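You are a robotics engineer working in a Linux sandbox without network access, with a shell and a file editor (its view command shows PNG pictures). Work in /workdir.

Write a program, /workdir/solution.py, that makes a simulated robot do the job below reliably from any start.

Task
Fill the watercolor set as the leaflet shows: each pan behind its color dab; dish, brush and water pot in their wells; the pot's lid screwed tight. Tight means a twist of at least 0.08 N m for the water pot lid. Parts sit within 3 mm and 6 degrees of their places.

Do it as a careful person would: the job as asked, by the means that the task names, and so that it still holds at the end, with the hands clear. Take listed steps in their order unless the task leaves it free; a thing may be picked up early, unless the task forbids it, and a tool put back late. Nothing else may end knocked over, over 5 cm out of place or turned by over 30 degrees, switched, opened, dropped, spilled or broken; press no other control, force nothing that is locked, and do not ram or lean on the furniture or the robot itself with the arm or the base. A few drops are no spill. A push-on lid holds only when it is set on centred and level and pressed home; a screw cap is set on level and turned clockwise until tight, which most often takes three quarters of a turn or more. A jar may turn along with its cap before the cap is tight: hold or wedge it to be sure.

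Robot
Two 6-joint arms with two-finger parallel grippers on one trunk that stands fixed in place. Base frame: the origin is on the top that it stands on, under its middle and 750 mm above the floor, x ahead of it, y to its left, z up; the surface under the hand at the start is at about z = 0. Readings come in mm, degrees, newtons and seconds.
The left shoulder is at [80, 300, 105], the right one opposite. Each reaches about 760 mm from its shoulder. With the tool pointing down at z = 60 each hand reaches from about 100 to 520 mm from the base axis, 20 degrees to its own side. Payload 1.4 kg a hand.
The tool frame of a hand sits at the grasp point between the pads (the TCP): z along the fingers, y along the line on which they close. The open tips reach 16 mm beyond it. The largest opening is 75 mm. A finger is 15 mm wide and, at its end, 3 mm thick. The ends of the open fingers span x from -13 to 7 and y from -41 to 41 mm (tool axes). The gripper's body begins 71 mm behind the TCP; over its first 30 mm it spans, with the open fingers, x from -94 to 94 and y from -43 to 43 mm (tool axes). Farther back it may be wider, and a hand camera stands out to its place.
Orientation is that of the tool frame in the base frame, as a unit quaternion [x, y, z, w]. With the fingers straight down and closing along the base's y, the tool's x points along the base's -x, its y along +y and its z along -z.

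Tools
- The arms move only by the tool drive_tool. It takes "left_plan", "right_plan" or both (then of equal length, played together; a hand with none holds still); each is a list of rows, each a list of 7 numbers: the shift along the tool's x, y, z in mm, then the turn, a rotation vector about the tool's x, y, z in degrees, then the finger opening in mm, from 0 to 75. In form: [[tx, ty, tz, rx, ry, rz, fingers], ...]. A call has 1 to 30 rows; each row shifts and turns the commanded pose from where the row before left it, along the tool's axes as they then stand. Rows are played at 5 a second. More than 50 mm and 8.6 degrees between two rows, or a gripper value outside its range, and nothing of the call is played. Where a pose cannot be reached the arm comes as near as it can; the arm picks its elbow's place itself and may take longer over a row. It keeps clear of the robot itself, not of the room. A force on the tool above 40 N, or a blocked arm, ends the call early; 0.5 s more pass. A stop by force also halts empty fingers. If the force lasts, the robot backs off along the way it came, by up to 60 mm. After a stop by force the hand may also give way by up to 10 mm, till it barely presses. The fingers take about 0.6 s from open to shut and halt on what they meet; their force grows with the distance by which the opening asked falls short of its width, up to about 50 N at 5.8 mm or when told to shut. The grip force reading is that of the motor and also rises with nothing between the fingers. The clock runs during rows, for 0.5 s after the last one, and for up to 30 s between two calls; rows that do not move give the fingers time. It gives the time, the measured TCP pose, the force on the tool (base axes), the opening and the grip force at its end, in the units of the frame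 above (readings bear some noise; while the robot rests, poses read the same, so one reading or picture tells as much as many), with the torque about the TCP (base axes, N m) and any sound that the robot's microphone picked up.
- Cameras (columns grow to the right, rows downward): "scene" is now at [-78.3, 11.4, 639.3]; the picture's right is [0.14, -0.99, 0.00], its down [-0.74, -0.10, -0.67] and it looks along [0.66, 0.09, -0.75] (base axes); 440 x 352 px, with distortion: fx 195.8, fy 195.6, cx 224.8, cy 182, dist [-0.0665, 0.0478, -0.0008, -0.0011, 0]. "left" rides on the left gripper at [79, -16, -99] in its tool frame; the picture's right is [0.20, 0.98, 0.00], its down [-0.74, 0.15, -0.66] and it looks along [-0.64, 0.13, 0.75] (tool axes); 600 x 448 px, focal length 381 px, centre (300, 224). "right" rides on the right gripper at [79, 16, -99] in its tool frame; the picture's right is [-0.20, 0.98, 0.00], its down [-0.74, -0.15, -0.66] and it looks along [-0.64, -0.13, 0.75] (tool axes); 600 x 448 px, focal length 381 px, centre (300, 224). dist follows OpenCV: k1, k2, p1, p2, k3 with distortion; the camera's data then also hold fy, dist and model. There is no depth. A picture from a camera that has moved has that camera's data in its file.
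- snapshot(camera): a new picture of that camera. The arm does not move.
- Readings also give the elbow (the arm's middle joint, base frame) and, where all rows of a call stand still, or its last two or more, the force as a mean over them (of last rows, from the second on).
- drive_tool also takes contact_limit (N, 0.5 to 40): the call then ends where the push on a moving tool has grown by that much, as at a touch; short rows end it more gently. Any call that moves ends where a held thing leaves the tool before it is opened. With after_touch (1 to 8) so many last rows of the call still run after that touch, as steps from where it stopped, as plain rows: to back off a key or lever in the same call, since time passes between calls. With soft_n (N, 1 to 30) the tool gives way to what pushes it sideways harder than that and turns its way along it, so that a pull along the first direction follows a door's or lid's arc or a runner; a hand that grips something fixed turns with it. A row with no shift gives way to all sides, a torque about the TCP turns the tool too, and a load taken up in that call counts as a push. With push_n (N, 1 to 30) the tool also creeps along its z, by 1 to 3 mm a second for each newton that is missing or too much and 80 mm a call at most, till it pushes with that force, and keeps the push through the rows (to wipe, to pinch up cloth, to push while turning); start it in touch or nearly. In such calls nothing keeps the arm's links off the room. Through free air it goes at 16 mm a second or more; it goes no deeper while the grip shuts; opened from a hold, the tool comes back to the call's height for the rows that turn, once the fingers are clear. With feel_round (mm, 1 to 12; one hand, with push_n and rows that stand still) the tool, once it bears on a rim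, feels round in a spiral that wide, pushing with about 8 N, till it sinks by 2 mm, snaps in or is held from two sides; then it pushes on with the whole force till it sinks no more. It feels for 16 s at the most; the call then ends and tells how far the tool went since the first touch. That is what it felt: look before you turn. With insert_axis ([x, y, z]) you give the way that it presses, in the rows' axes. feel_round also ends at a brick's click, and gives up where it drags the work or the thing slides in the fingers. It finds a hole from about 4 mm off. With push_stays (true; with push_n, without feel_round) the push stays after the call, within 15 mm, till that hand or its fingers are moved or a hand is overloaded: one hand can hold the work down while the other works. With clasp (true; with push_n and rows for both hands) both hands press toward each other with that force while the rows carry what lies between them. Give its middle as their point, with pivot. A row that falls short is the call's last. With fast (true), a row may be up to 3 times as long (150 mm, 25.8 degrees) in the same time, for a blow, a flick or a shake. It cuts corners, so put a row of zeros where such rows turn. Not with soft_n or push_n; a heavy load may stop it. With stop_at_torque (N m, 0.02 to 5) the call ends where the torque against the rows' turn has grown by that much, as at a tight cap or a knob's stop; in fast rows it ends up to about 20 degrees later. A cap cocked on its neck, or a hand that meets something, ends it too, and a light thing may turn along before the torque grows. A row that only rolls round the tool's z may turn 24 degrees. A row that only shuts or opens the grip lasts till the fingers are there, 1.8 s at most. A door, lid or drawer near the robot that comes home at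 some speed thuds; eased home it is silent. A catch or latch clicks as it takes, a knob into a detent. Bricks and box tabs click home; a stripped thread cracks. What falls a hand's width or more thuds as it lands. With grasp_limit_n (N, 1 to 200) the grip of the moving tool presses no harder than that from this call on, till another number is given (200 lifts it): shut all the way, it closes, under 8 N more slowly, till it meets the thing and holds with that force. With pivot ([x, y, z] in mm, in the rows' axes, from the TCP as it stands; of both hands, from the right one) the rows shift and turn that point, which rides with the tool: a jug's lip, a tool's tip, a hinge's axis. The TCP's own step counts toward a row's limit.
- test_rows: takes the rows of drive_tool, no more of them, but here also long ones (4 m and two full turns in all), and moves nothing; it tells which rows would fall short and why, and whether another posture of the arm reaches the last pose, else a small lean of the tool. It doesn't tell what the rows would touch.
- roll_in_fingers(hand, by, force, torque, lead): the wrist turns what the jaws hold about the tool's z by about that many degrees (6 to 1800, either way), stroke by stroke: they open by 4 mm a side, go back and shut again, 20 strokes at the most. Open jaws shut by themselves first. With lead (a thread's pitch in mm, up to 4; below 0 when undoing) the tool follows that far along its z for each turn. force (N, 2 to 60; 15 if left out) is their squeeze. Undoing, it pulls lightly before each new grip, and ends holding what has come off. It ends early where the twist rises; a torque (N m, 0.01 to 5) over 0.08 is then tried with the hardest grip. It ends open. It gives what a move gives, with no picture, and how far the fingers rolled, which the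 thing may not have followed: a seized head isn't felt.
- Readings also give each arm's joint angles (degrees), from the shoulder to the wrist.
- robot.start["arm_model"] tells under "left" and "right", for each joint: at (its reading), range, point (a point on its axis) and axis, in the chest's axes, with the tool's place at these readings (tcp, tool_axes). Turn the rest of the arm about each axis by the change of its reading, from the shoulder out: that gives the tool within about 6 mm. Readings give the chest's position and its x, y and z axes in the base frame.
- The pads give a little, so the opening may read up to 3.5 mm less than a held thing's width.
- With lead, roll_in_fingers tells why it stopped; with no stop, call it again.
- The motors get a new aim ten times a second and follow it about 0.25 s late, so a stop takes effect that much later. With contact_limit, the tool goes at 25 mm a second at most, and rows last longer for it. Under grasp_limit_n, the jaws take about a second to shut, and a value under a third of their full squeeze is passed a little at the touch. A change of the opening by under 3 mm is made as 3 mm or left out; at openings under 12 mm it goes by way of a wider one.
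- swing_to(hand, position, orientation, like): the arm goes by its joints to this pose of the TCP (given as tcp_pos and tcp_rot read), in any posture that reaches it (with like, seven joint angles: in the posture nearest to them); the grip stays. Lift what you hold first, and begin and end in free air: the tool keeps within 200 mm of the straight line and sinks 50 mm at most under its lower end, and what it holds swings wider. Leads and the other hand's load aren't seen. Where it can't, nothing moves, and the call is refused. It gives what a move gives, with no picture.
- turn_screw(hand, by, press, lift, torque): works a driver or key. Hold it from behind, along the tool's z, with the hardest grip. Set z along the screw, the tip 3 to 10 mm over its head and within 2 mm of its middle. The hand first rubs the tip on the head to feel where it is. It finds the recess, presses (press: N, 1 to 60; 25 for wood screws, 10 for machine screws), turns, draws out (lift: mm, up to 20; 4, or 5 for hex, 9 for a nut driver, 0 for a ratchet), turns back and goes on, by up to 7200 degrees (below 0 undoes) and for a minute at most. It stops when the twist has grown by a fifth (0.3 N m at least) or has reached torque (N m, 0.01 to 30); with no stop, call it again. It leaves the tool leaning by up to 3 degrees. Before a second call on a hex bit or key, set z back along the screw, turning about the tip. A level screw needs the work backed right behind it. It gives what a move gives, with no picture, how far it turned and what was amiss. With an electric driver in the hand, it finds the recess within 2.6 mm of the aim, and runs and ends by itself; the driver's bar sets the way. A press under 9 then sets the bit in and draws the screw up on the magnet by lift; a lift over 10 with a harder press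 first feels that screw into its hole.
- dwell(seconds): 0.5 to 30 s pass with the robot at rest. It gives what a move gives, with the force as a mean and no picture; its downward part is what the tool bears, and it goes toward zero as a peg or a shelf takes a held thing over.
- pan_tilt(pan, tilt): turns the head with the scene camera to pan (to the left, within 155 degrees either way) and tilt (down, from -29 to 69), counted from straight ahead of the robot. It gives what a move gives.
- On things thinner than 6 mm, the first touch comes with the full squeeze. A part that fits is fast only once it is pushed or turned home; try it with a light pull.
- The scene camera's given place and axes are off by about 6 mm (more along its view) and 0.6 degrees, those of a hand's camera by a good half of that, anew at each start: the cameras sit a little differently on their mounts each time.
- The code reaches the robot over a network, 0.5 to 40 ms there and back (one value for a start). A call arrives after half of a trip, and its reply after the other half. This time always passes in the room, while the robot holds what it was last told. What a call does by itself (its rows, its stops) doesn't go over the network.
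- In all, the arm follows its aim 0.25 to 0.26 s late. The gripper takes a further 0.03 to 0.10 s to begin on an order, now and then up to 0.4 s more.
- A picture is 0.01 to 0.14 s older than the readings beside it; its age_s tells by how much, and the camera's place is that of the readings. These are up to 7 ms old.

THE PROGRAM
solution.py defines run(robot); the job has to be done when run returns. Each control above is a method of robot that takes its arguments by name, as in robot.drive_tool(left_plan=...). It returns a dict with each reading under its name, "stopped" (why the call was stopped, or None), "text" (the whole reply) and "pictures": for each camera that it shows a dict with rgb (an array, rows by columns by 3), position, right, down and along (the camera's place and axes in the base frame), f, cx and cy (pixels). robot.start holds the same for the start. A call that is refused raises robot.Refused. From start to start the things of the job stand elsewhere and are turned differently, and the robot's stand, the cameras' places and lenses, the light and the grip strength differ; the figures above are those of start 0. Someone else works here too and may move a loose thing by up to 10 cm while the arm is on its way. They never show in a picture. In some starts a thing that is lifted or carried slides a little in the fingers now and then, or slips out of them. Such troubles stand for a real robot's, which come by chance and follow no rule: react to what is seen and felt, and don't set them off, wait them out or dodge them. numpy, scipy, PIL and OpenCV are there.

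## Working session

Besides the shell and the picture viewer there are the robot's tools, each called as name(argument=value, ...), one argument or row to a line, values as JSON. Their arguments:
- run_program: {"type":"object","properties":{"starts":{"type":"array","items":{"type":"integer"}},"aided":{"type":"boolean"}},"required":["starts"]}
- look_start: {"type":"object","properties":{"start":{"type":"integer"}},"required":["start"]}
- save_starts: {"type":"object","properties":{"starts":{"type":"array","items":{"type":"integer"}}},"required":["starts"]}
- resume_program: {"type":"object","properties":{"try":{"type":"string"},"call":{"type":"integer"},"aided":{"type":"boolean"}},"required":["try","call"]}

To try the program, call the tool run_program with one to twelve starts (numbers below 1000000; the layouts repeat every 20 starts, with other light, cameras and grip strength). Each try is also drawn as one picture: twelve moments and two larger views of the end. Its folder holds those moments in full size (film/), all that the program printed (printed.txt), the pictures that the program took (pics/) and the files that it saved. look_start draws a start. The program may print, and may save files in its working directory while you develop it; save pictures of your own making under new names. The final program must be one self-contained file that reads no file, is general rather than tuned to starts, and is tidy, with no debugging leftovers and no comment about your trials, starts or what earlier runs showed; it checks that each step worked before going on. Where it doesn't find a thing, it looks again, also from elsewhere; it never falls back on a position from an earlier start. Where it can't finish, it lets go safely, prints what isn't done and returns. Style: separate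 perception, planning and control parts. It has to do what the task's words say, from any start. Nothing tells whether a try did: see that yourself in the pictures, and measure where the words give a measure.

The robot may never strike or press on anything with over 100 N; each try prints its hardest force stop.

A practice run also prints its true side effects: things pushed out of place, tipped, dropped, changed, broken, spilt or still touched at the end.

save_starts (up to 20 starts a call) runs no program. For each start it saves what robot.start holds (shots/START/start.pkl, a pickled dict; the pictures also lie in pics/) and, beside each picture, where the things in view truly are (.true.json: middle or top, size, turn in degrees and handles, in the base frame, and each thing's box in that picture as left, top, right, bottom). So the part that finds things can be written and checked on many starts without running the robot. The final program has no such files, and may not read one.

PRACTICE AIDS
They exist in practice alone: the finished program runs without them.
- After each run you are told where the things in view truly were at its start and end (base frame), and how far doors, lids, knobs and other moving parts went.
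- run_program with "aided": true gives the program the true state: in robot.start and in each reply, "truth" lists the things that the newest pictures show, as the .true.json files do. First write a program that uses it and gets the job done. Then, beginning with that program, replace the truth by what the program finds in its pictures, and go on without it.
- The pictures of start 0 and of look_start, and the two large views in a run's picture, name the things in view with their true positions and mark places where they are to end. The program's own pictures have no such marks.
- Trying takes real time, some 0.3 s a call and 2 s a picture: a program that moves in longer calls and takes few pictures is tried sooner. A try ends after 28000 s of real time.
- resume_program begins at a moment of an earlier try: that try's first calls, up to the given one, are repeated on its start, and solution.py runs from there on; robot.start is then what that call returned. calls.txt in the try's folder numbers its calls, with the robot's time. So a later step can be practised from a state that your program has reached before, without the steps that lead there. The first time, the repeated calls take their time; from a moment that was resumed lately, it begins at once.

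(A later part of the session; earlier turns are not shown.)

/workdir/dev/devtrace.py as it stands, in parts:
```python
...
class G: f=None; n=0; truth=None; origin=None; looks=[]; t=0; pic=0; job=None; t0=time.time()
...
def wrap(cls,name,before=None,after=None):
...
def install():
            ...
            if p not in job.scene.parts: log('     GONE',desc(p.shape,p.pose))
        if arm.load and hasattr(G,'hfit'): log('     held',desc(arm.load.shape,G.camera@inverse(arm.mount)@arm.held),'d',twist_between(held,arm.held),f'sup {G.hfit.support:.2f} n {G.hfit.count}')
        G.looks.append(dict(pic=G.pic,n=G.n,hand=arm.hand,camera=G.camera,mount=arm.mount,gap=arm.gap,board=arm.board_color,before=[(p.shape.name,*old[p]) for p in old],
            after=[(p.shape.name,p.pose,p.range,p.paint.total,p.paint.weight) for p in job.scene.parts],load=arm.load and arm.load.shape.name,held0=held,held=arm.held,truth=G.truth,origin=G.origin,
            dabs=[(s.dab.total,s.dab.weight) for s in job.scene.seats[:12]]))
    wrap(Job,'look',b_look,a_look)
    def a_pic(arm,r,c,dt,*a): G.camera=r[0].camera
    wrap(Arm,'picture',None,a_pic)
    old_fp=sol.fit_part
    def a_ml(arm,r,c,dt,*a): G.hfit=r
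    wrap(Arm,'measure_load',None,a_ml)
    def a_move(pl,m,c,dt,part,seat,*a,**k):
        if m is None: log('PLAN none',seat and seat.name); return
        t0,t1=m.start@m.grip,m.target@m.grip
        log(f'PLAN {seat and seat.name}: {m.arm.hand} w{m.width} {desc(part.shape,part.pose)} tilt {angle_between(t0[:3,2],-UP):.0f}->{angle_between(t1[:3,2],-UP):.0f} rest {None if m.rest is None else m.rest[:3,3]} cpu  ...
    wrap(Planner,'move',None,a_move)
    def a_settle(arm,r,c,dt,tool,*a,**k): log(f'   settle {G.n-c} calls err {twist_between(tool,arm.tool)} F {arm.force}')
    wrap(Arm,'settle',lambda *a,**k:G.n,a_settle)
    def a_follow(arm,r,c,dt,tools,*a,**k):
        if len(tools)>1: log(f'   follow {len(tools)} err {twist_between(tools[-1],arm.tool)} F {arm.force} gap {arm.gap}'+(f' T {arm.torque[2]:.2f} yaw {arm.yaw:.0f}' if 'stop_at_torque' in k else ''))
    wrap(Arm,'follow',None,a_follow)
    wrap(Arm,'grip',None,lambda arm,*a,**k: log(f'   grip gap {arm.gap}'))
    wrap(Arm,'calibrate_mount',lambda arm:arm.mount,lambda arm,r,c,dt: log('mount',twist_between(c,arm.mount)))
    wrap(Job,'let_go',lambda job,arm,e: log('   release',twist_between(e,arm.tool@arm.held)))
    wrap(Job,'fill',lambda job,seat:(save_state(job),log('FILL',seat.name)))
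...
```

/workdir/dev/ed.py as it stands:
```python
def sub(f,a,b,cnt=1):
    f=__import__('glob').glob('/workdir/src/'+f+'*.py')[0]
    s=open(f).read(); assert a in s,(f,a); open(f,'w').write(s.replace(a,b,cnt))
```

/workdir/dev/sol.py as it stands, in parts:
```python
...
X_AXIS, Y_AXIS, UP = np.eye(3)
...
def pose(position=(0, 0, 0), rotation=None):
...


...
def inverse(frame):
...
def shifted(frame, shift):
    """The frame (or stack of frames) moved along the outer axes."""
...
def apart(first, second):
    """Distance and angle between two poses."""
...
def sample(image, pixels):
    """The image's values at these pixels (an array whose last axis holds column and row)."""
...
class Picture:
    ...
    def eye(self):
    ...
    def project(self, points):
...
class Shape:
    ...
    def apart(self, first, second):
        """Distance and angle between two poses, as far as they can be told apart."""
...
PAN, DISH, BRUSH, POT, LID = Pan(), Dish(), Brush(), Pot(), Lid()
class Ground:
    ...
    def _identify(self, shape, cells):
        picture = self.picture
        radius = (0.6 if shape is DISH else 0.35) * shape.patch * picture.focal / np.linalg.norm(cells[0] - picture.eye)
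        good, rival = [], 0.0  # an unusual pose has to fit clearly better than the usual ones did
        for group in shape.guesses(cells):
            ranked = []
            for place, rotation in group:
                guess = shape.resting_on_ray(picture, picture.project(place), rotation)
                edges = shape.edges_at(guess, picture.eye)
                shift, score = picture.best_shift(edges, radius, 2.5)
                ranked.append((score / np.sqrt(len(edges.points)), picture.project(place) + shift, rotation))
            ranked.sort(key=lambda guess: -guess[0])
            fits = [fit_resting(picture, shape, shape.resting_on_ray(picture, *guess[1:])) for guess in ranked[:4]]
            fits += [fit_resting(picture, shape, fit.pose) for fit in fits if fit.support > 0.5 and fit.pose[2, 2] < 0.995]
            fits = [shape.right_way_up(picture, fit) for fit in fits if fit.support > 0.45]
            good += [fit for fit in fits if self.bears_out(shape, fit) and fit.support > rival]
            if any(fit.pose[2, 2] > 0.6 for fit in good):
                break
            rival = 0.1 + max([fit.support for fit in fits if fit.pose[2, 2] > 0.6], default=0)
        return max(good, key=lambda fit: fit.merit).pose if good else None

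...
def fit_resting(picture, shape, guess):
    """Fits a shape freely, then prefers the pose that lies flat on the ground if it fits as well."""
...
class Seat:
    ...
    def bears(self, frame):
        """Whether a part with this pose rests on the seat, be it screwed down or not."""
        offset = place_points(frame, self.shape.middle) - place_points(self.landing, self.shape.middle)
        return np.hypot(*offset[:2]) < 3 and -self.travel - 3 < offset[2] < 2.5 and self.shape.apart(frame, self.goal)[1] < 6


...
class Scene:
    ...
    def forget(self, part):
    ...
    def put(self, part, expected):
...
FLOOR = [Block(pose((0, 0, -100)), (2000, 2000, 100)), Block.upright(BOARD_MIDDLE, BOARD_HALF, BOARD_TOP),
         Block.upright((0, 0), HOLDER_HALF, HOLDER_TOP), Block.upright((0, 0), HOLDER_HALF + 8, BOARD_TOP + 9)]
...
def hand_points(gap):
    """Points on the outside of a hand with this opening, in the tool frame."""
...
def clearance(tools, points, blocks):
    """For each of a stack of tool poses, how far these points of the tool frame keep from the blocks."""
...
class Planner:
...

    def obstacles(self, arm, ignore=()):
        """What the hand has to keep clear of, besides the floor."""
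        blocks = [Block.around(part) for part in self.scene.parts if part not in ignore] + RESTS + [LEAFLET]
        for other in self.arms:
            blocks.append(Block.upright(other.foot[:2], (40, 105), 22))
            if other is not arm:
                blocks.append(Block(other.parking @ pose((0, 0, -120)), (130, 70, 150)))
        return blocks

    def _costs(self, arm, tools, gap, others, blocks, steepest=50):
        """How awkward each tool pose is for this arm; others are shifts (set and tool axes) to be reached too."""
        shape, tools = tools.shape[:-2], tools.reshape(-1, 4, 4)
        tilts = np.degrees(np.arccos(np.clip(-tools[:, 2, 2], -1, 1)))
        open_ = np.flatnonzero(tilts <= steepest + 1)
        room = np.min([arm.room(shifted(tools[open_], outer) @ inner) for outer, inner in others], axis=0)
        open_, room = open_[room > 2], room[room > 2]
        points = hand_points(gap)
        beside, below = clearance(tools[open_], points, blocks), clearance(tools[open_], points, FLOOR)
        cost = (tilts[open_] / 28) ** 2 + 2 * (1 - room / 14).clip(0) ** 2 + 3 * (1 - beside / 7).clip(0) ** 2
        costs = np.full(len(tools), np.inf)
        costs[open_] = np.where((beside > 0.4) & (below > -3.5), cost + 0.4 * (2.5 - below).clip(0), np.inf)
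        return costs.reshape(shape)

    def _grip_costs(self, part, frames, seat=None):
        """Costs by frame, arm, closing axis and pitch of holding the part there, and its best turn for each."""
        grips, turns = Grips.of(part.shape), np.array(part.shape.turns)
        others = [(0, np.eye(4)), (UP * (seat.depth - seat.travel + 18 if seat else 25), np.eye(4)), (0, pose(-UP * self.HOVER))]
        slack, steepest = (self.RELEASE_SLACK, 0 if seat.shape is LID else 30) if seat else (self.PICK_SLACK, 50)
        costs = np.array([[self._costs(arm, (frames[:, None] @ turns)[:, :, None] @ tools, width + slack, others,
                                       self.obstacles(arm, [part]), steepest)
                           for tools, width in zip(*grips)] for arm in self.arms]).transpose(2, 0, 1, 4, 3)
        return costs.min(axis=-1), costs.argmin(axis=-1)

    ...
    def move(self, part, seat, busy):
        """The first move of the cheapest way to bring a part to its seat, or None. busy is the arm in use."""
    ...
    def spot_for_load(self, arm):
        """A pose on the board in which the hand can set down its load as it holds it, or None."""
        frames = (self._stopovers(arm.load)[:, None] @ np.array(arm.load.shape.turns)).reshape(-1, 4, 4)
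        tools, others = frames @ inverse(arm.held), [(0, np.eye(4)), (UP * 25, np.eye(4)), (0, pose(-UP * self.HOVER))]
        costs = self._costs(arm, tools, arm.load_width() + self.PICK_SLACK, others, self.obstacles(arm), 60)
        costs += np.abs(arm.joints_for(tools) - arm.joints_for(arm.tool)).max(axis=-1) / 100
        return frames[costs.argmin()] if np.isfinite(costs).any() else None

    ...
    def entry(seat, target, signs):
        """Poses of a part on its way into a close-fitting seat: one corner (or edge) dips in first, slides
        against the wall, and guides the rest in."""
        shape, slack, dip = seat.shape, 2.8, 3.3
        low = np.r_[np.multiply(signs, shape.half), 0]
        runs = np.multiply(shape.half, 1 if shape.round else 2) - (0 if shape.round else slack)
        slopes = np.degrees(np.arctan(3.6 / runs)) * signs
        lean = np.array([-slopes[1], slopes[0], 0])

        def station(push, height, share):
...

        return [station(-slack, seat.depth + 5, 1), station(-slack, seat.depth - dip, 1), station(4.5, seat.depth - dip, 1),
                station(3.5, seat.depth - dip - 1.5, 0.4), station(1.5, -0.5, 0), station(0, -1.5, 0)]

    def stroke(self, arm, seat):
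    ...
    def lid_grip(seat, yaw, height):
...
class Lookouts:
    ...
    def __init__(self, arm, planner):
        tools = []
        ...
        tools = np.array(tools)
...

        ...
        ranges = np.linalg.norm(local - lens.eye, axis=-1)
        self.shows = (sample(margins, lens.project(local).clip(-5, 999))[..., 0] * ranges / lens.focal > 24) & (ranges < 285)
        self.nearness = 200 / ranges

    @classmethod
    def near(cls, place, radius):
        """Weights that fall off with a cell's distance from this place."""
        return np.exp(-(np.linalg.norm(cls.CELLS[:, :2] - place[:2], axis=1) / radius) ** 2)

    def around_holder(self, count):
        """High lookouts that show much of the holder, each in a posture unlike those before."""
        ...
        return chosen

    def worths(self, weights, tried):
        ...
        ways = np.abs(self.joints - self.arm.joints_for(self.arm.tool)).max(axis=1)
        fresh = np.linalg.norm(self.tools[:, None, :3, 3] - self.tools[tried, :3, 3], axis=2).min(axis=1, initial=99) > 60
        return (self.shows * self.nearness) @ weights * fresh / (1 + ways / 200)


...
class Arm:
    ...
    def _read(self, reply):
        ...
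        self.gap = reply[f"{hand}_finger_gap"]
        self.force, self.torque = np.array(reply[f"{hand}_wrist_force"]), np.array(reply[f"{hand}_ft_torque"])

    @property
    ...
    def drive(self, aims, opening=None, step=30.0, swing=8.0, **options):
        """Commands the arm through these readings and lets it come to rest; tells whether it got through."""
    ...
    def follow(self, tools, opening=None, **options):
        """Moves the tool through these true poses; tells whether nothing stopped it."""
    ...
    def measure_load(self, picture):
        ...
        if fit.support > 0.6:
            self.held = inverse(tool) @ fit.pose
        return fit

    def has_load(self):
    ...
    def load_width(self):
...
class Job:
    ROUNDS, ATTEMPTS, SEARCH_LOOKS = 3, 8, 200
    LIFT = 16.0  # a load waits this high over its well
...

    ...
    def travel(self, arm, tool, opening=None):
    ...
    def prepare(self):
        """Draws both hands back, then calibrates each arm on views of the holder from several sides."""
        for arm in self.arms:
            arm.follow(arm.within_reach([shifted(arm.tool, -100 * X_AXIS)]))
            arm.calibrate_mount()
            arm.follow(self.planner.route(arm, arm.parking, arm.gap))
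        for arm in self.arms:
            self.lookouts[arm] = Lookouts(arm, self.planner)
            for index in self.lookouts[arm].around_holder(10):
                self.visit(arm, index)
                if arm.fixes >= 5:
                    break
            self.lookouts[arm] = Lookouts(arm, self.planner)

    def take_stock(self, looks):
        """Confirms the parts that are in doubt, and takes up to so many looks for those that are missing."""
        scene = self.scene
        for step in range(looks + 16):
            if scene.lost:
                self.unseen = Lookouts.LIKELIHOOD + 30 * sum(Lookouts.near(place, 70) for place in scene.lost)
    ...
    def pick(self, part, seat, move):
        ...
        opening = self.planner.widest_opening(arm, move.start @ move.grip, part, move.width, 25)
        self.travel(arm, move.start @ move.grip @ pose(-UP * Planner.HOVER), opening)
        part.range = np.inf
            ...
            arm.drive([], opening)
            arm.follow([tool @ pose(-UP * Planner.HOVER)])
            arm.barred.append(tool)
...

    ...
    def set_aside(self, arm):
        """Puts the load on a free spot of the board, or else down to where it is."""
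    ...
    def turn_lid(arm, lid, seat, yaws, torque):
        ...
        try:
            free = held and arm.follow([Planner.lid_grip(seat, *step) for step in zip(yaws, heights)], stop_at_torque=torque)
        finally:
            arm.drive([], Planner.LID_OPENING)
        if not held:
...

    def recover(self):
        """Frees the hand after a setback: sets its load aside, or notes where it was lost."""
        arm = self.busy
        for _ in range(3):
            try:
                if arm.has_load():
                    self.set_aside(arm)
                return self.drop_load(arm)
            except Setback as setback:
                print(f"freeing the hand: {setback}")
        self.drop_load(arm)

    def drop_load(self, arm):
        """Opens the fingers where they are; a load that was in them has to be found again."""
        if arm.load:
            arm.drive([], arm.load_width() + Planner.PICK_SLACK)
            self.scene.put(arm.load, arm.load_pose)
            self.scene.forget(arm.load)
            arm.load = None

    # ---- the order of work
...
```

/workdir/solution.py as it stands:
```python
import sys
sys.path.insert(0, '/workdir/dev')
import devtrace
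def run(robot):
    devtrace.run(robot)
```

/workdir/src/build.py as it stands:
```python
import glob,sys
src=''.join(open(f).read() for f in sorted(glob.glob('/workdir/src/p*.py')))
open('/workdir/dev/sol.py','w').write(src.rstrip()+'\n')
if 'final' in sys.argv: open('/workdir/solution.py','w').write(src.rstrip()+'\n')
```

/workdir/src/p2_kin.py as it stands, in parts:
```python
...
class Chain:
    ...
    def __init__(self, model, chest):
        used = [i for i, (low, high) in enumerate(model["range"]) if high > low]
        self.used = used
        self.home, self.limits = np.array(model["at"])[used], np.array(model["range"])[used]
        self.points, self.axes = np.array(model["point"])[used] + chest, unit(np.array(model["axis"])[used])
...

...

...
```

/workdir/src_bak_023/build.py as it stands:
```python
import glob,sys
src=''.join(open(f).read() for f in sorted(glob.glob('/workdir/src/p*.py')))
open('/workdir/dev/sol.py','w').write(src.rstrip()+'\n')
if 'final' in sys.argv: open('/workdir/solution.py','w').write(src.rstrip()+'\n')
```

```bash
cd /workdir/dev; python3 - <<'E'
from ed import sub
sub('p2','        self.used = used\n','')
sub('p4','''            fits += [fit_resting(picture, shape, fit.pose) for fit in fits if fit.support > 0.5 and fit.pose[2, 2] < 0.995]
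''','''            leaning = [fit for fit in fits if fit.support > 0.5 and fit.pose[2, 2] < 0.995]
            fits += [fit_resting(picture, shape, fit.pose) for fit in leaning]
''')
sub('p5','''        return np.hypot(*offset[:2]) < 3 and -self.travel - 3 < offset[2] < 2.5 and self.shape.apart(frame, self.goal)[1] < 6
''','''        level = self.shape.apart(frame, self.goal)[1] < 6
        return level and np.hypot(*offset[:2]) < 3 and -self.travel - 3 < offset[2] < 2.5
''')
sub('p6','''    def _costs(self, arm, tools, gap, others, blocks, steepest=50):
        """How awkward each tool pose is for this arm; others are shifts (set and tool axes) to be reached too."""
        shape, tools = tools.shape[:-2], tools.reshape(-1, 4, 4)
        tilts = np.degrees(np.arccos(np.clip(-tools[:, 2, 2], -1, 1)))
        open_ = np.flatnonzero(tilts <= steepest + 1)
        room = np.min([arm.room(shifted(tools[open_], outer) @ inner) for outer, inner in others], axis=0)
        open_, room = open_[room > 2], room[room > 2]
        points = hand_points(gap)
        beside, below = clearance(tools[open_], points, blocks), clearance(tools[open_], points, FLOOR)
        cost = (tilts[open_] / 28) ** 2 + 2 * (1 - room / 14).clip(0) ** 2 + 3 * (1 - beside / 7).clip(0) ** 2
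        costs = np.full(len(tools), np.inf)
        costs[open_] = np.where((beside > 0.4) & (below > -3.5), cost + 0.4 * (2.5 - below).clip(0), np.inf)
        return costs.reshape(shape)
''','''    def _costs(self, arm, tools, gap, blocks, lift=25, steepest=50):
        """How awkward each tool pose is for this arm, which also has to hover behind it and to lift from it."""
        shape, tools = tools.shape[:-2], tools.reshape(-1, 4, 4)
        tilts = np.degrees(np.arccos(np.clip(-tools[:, 2, 2], -1, 1)))
        usable = np.flatnonzero(tilts <= steepest + 1)
        stations = tools[usable], shifted(tools[usable], UP * lift), self.hover(tools[usable])
        room = np.min([arm.room(station) for station in stations], axis=0)
        usable, room = usable[room > 2], room[room > 2]
        points = hand_points(gap)
        beside, below = clearance(tools[usable], points, blocks), clearance(tools[usable], points, FLOOR)
        cost = (tilts[usable] / 28) ** 2 + 2 * (1 - room / 14).clip(0) ** 2 + 3 * (1 - beside / 7).clip(0) ** 2
        costs = np.full(len(tools), np.inf)
        costs[usable] = np.where((beside > 0.4) & (below > -3.5), cost + 0.4 * (2.5 - below).clip(0), np.inf)
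        return costs.reshape(shape)
''')
sub('p6','''        others = [(0, np.eye(4)), (UP * (seat.depth - seat.travel + 18 if seat else 25), np.eye(4)), (0, pose(-UP * self.HOVER))]
        slack, steepest = (self.RELEASE_SLACK, 0 if seat.shape is LID else 30) if seat else (self.PICK_SLACK, 50)
        costs = np.array([[self._costs(arm, (frames[:, None] @ turns)[:, :, None] @ tools, width + slack, others,
                                       self.obstacles(arm, [part]), steepest)
''','''        slack = self.RELEASE_SLACK if seat else self.PICK_SLACK
        limits = (seat.depth - seat.travel + 18, 0 if seat.shape is LID else 30) if seat else ()
        costs = np.array([[self._costs(arm, (frames[:, None] @ turns)[:, :, None] @ tools, width + slack,
                                       self.obstacles(arm, [part]), *limits)
''')
sub('p6','''        tools, others = frames @ inverse(arm.held), [(0, np.eye(4)), (UP * 25, np.eye(4)), (0, pose(-UP * self.HOVER))]
        costs = self._costs(arm, tools, arm.load_width() + self.PICK_SLACK, others, self.obstacles(arm), 60)
''','''        tools = frames @ inverse(arm.held)
        costs = self._costs(arm, tools, arm.load_width() + self.PICK_SLACK, self.obstacles(arm), steepest=60)
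''')
sub('p6','''    def obstacles(self, arm, ignore=()):''','''    @classmethod
    def hover(cls, tool):
        """The pose from which the hand looks at a part before it goes in to this tool pose."""
        return tool @ pose(-UP * cls.HOVER)

    def obstacles(self, arm, ignore=()):''')
sub('p6','''        shape, slack, dip = seat.shape, 2.8, 3.3
''','''        shape, slack, dipped = seat.shape, 2.8, seat.depth - 3.3
''')
sub('p6','''        return [station(-slack, seat.depth + 5, 1), station(-slack, seat.depth - dip, 1), station(4.5, seat.depth - dip, 1),
                station(3.5, seat.depth - dip - 1.5, 0.4), station(1.5, -0.5, 0), station(0, -1.5, 0)]
''','''        return [station(-slack, seat.depth + 5, 1), station(-slack, dipped, 1), station(4.5, dipped, 1),
                station(3.5, dipped - 1.5, 0.4), station(1.5, -0.5, 0), station(0, -1.5, 0)]
''')
sub('p6','''        self.shows = (sample(margins, lens.project(local).clip(-5, 999))[..., 0] * ranges / lens.focal > 24) & (ranges < 285)
''','''        free_around = sample(margins, lens.project(local).clip(-5, 999))[..., 0] * ranges / lens.focal
        self.shows = (free_around > 24) & (ranges < 285)
''')
sub('p6','''        fresh = np.linalg.norm(self.tools[:, None, :3, 3] - self.tools[tried, :3, 3], axis=2).min(axis=1, initial=99) > 60
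''','''        fresh = (np.linalg.norm(self.tools[:, None, :3, 3] - self.tools[tried, :3, 3], axis=2) > 60).all(axis=1)
''')
sub('p7','''        self.force, self.torque = np.array(reply[f"{hand}_wrist_force"]), np.array(reply[f"{hand}_ft_torque"])
''','')
sub('p7','''            self.held = inverse(tool) @ fit.pose
        return fit
''','''            self.held = inverse(tool) @ fit.pose
''')
sub('p8','''        try:
            free = held and arm.follow([Planner.lid_grip(seat, *step) for step in zip(yaws, heights)], stop_at_torque=torque)
''','''        stroke = [Planner.lid_grip(seat, *step) for step in zip(yaws, heights)]
        try:
            free = held and arm.follow(stroke, stop_at_torque=torque)
''')
sub('p8','self.travel(arm, move.start @ move.grip @ pose(-UP * Planner.HOVER), opening)','self.travel(arm, Planner.hover(move.start @ move.grip), opening)')
sub('p8','arm.follow([tool @ pose(-UP * Planner.HOVER)])','arm.follow([Planner.hover(tool)])')
sub('p8','ROUNDS, ATTEMPTS, SEARCH_LOOKS = 3, 8, 200','ROUNDS, ATTEMPTS, SEARCH_LOOKS = 3, 12, 200')
sub('p8','''        arm = self.busy
        for _ in range(3):
            try:
                if arm.has_load():
                    self.set_aside(arm)
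                return self.drop_load(arm)
            except Setback as setback:
                print(f"freeing the hand: {setback}")
        self.drop_load(arm)

    def drop_load(self, arm):
        """Opens the fingers where they are; a load that was in them has to be found again."""
        if arm.load:
            arm.drive([], arm.load_width() + Planner.PICK_SLACK)
            self.scene.put(arm.load, arm.load_pose)
            self.scene.forget(arm.load)
            arm.load = None
''','''        for arm in self.arms:
            for _ in range(3):
                try:
                    if arm.has_load():
                        self.set_aside(arm)
                except Setback as setback:
                    print(f"freeing the hand: {setback}")
            if arm.load:
                self.give_up_load(arm)

    def give_up_load(self, arm):
        """Opens the fingers where they are; the load has to be found again."""
        arm.drive([], arm.load_width() + Planner.PICK_SLACK)
        self.scene.put(arm.load, arm.load_pose)
        self.scene.forget(arm.load)
        arm.load = None
''')
s=open('devtrace.py').read()
s=s.replace('''    old_fp=sol.fit_part
    def a_ml(arm,r,c,dt,*a): G.hfit=r
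    wrap(Arm,'measure_load',None,a_ml)
''','''    old_fp=sol.fit_part
    def fit_part(*a,**k):
        r=old_fp(*a,**k); G.fits=(getattr(G,'fits',[])+[r])[-2:]; return r
    sol.fit_part=fit_part
    def a_ml(arm,r,c,dt,*a): G.hfit=G.fits[0] if G.fits[0].support>G.fits[1].support-0.04 else G.fits[1]
    wrap(Arm,'measure_load',None,a_ml)
    def a_read(arm,r,c,dt,reply): arm.force,arm.torque=np.array(reply[f"{arm.hand}_wrist_force"]),np.array(reply[f"{arm.hand}_ft_torque"])
    wrap(Arm,'_read',None,a_read)
''')
open('devtrace.py','w').write(s)
E
cd ..; python3 src/build.py; cd dev; python3 t38.py 030_start142 030_start141; cat cfg_drop.py; cat spoil.py | head -40
```

```text
030_start142 dish [-138.6 -308.5   13.4] left tilt 15->0 => right tilt 15->0 False room [15.8]
030_start141 water pot [-152.6 -265.3   18. ] right tilt 20->50 => right tilt 30->50 True room [13.]
# practice only: lets go of loads on the way, to rehearse the recovery
import sol, devtrace
from sol import *
from devtrace import log,G
def main(robot):
    rng=np.random.default_rng(int(abs(robot.start['left_tcp_pos'][0]*1000+robot.start['right_tcp_pos'][1]*77)))
    old=Job.carry; count={}
    def carry(job,arm,frame):
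        name=arm.load.shape.name; p=0.45 if name=='pan' else 0.75
        far=np.linalg.norm(frame[:3,3]-arm.load_pose[:3,3])>45
        if far and count.get(name,0)<(6 if name=='pan' else 1) and rng.random()<p:
            count[name]=count.get(name,0)+1
            route=job.planner.route(arm,frame@inverse(arm.held),arm.gap)
            k=int(np.clip(len(route)*rng.uniform(0.35,1.0),1,len(route)-1))
            plan=[arm.calibration.reading_for(t) for t in route[:k+1]]
            real=arm.robot
            class R:
                def drive_tool(s,**kw):
                    key=arm.hand+'_plan'; rows=kw[key]
                    if rows[-1][:6]==[0]*6:
                        for r in rows[-3:]: r[6]=min(arm.load_width()+5,75)
                    return real.drive_tool(**kw)
            arm.robot=R(); arm.drive(plan); arm.robot=real
            log('TESTDROP',name,'at',arm.load_pose[:3,3]); arm.drive([],0)
            raise Setback('test drop')
        return old(job,arm,frame)
    Job.carry=carry
    sol.run(robot)
# practice only: turns parts over on purpose
import sol, devtrace
from sol import *
from devtrace import log,G
def tip(job,part,rotation,steep=0.0):
    pl,shape=job.planner,part.shape; grips=Grips.of(shape); turns=shape.turns
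    spots=np.array(list(itertools.product((-65,-15,35,85),(-360,-300,-240,-190,190,240,300,360),[20])),float)
    blocks=[Block.around(o) for o in job.scene.parts if o is not part]+FLOOR[2:]
    free=np.min([b.distances(spots) for b in blocks],axis=0)>np.hypot(*shape.half)+10
    spots=sorted(spots[free],key=lambda s:np.linalg.norm(s-part.middle))[:4]
    stops=np.array([shape.at(np.r_[s[:2],shape.rest_height(r,s)],r) for s in spots for r in turned_around([turn(rotation)],30)])
    (pick,),(pt,)=pl._grip_costs(part,part.pose[None]); take,st=pl._grip_costs(part,stops)
    slips=(0,1,-1)
    total=np.array([pick+np.roll(take,-s,axis=-1)+1.5*abs(s) for s in slips])
    sl,stop,side,axis,pitch=np.unravel_index(total.argmin(),total.shape)
    log('SPOIL',shape.name,rotation,'cost',total.min(),'slip',slips[sl])
    if not np.isfinite(total.min()): return False
    grip=grips.tools[axis,pitch]; p2=(pitch+slips[sl])%36
    rest=stops[stop]@turns[st[stop,side,axis,p2]]
    target=rest@grips.tools[axis,p2]@inverse(grip)
    move=Move(job.arms[side],part.pose@turns[pt[side,axis,pitch]],grip,grips.widths[axis],target,rest)
    try:
        job.transfer(part,job.scene.seat_for(part),move)
    except Setback as e:
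        log('SPOIL failed',e); job.recover(); return False
    if part not in job.scene.parts:
        job.scene.parts[:]=[p for p in job.scene.parts if np.linalg.norm(p.middle-place_points(rest,shape.middle))>25]+[part]
    if shape.apart(part.pose,rest)[1]>30: part.pose=rest
    part.range=200; job.scene.lost.clear()
    return True
def views(job,place,n):
    tried=[]
    for _ in range(n):
        tried.append(job.best_lookout(Lookouts.near(place,25),tried)); job.visit(*tried[-1])
```

```bash
cd /workdir; python3 src/build.py final; python3 -c "import ast;ast.parse(open('solution.py').read())"; wc solution.py; awk 'length>120' solution.py | wc -l; cp solution.py dev/final_032.py
```

```text
  2139  12266 107895 solution.py
0
```

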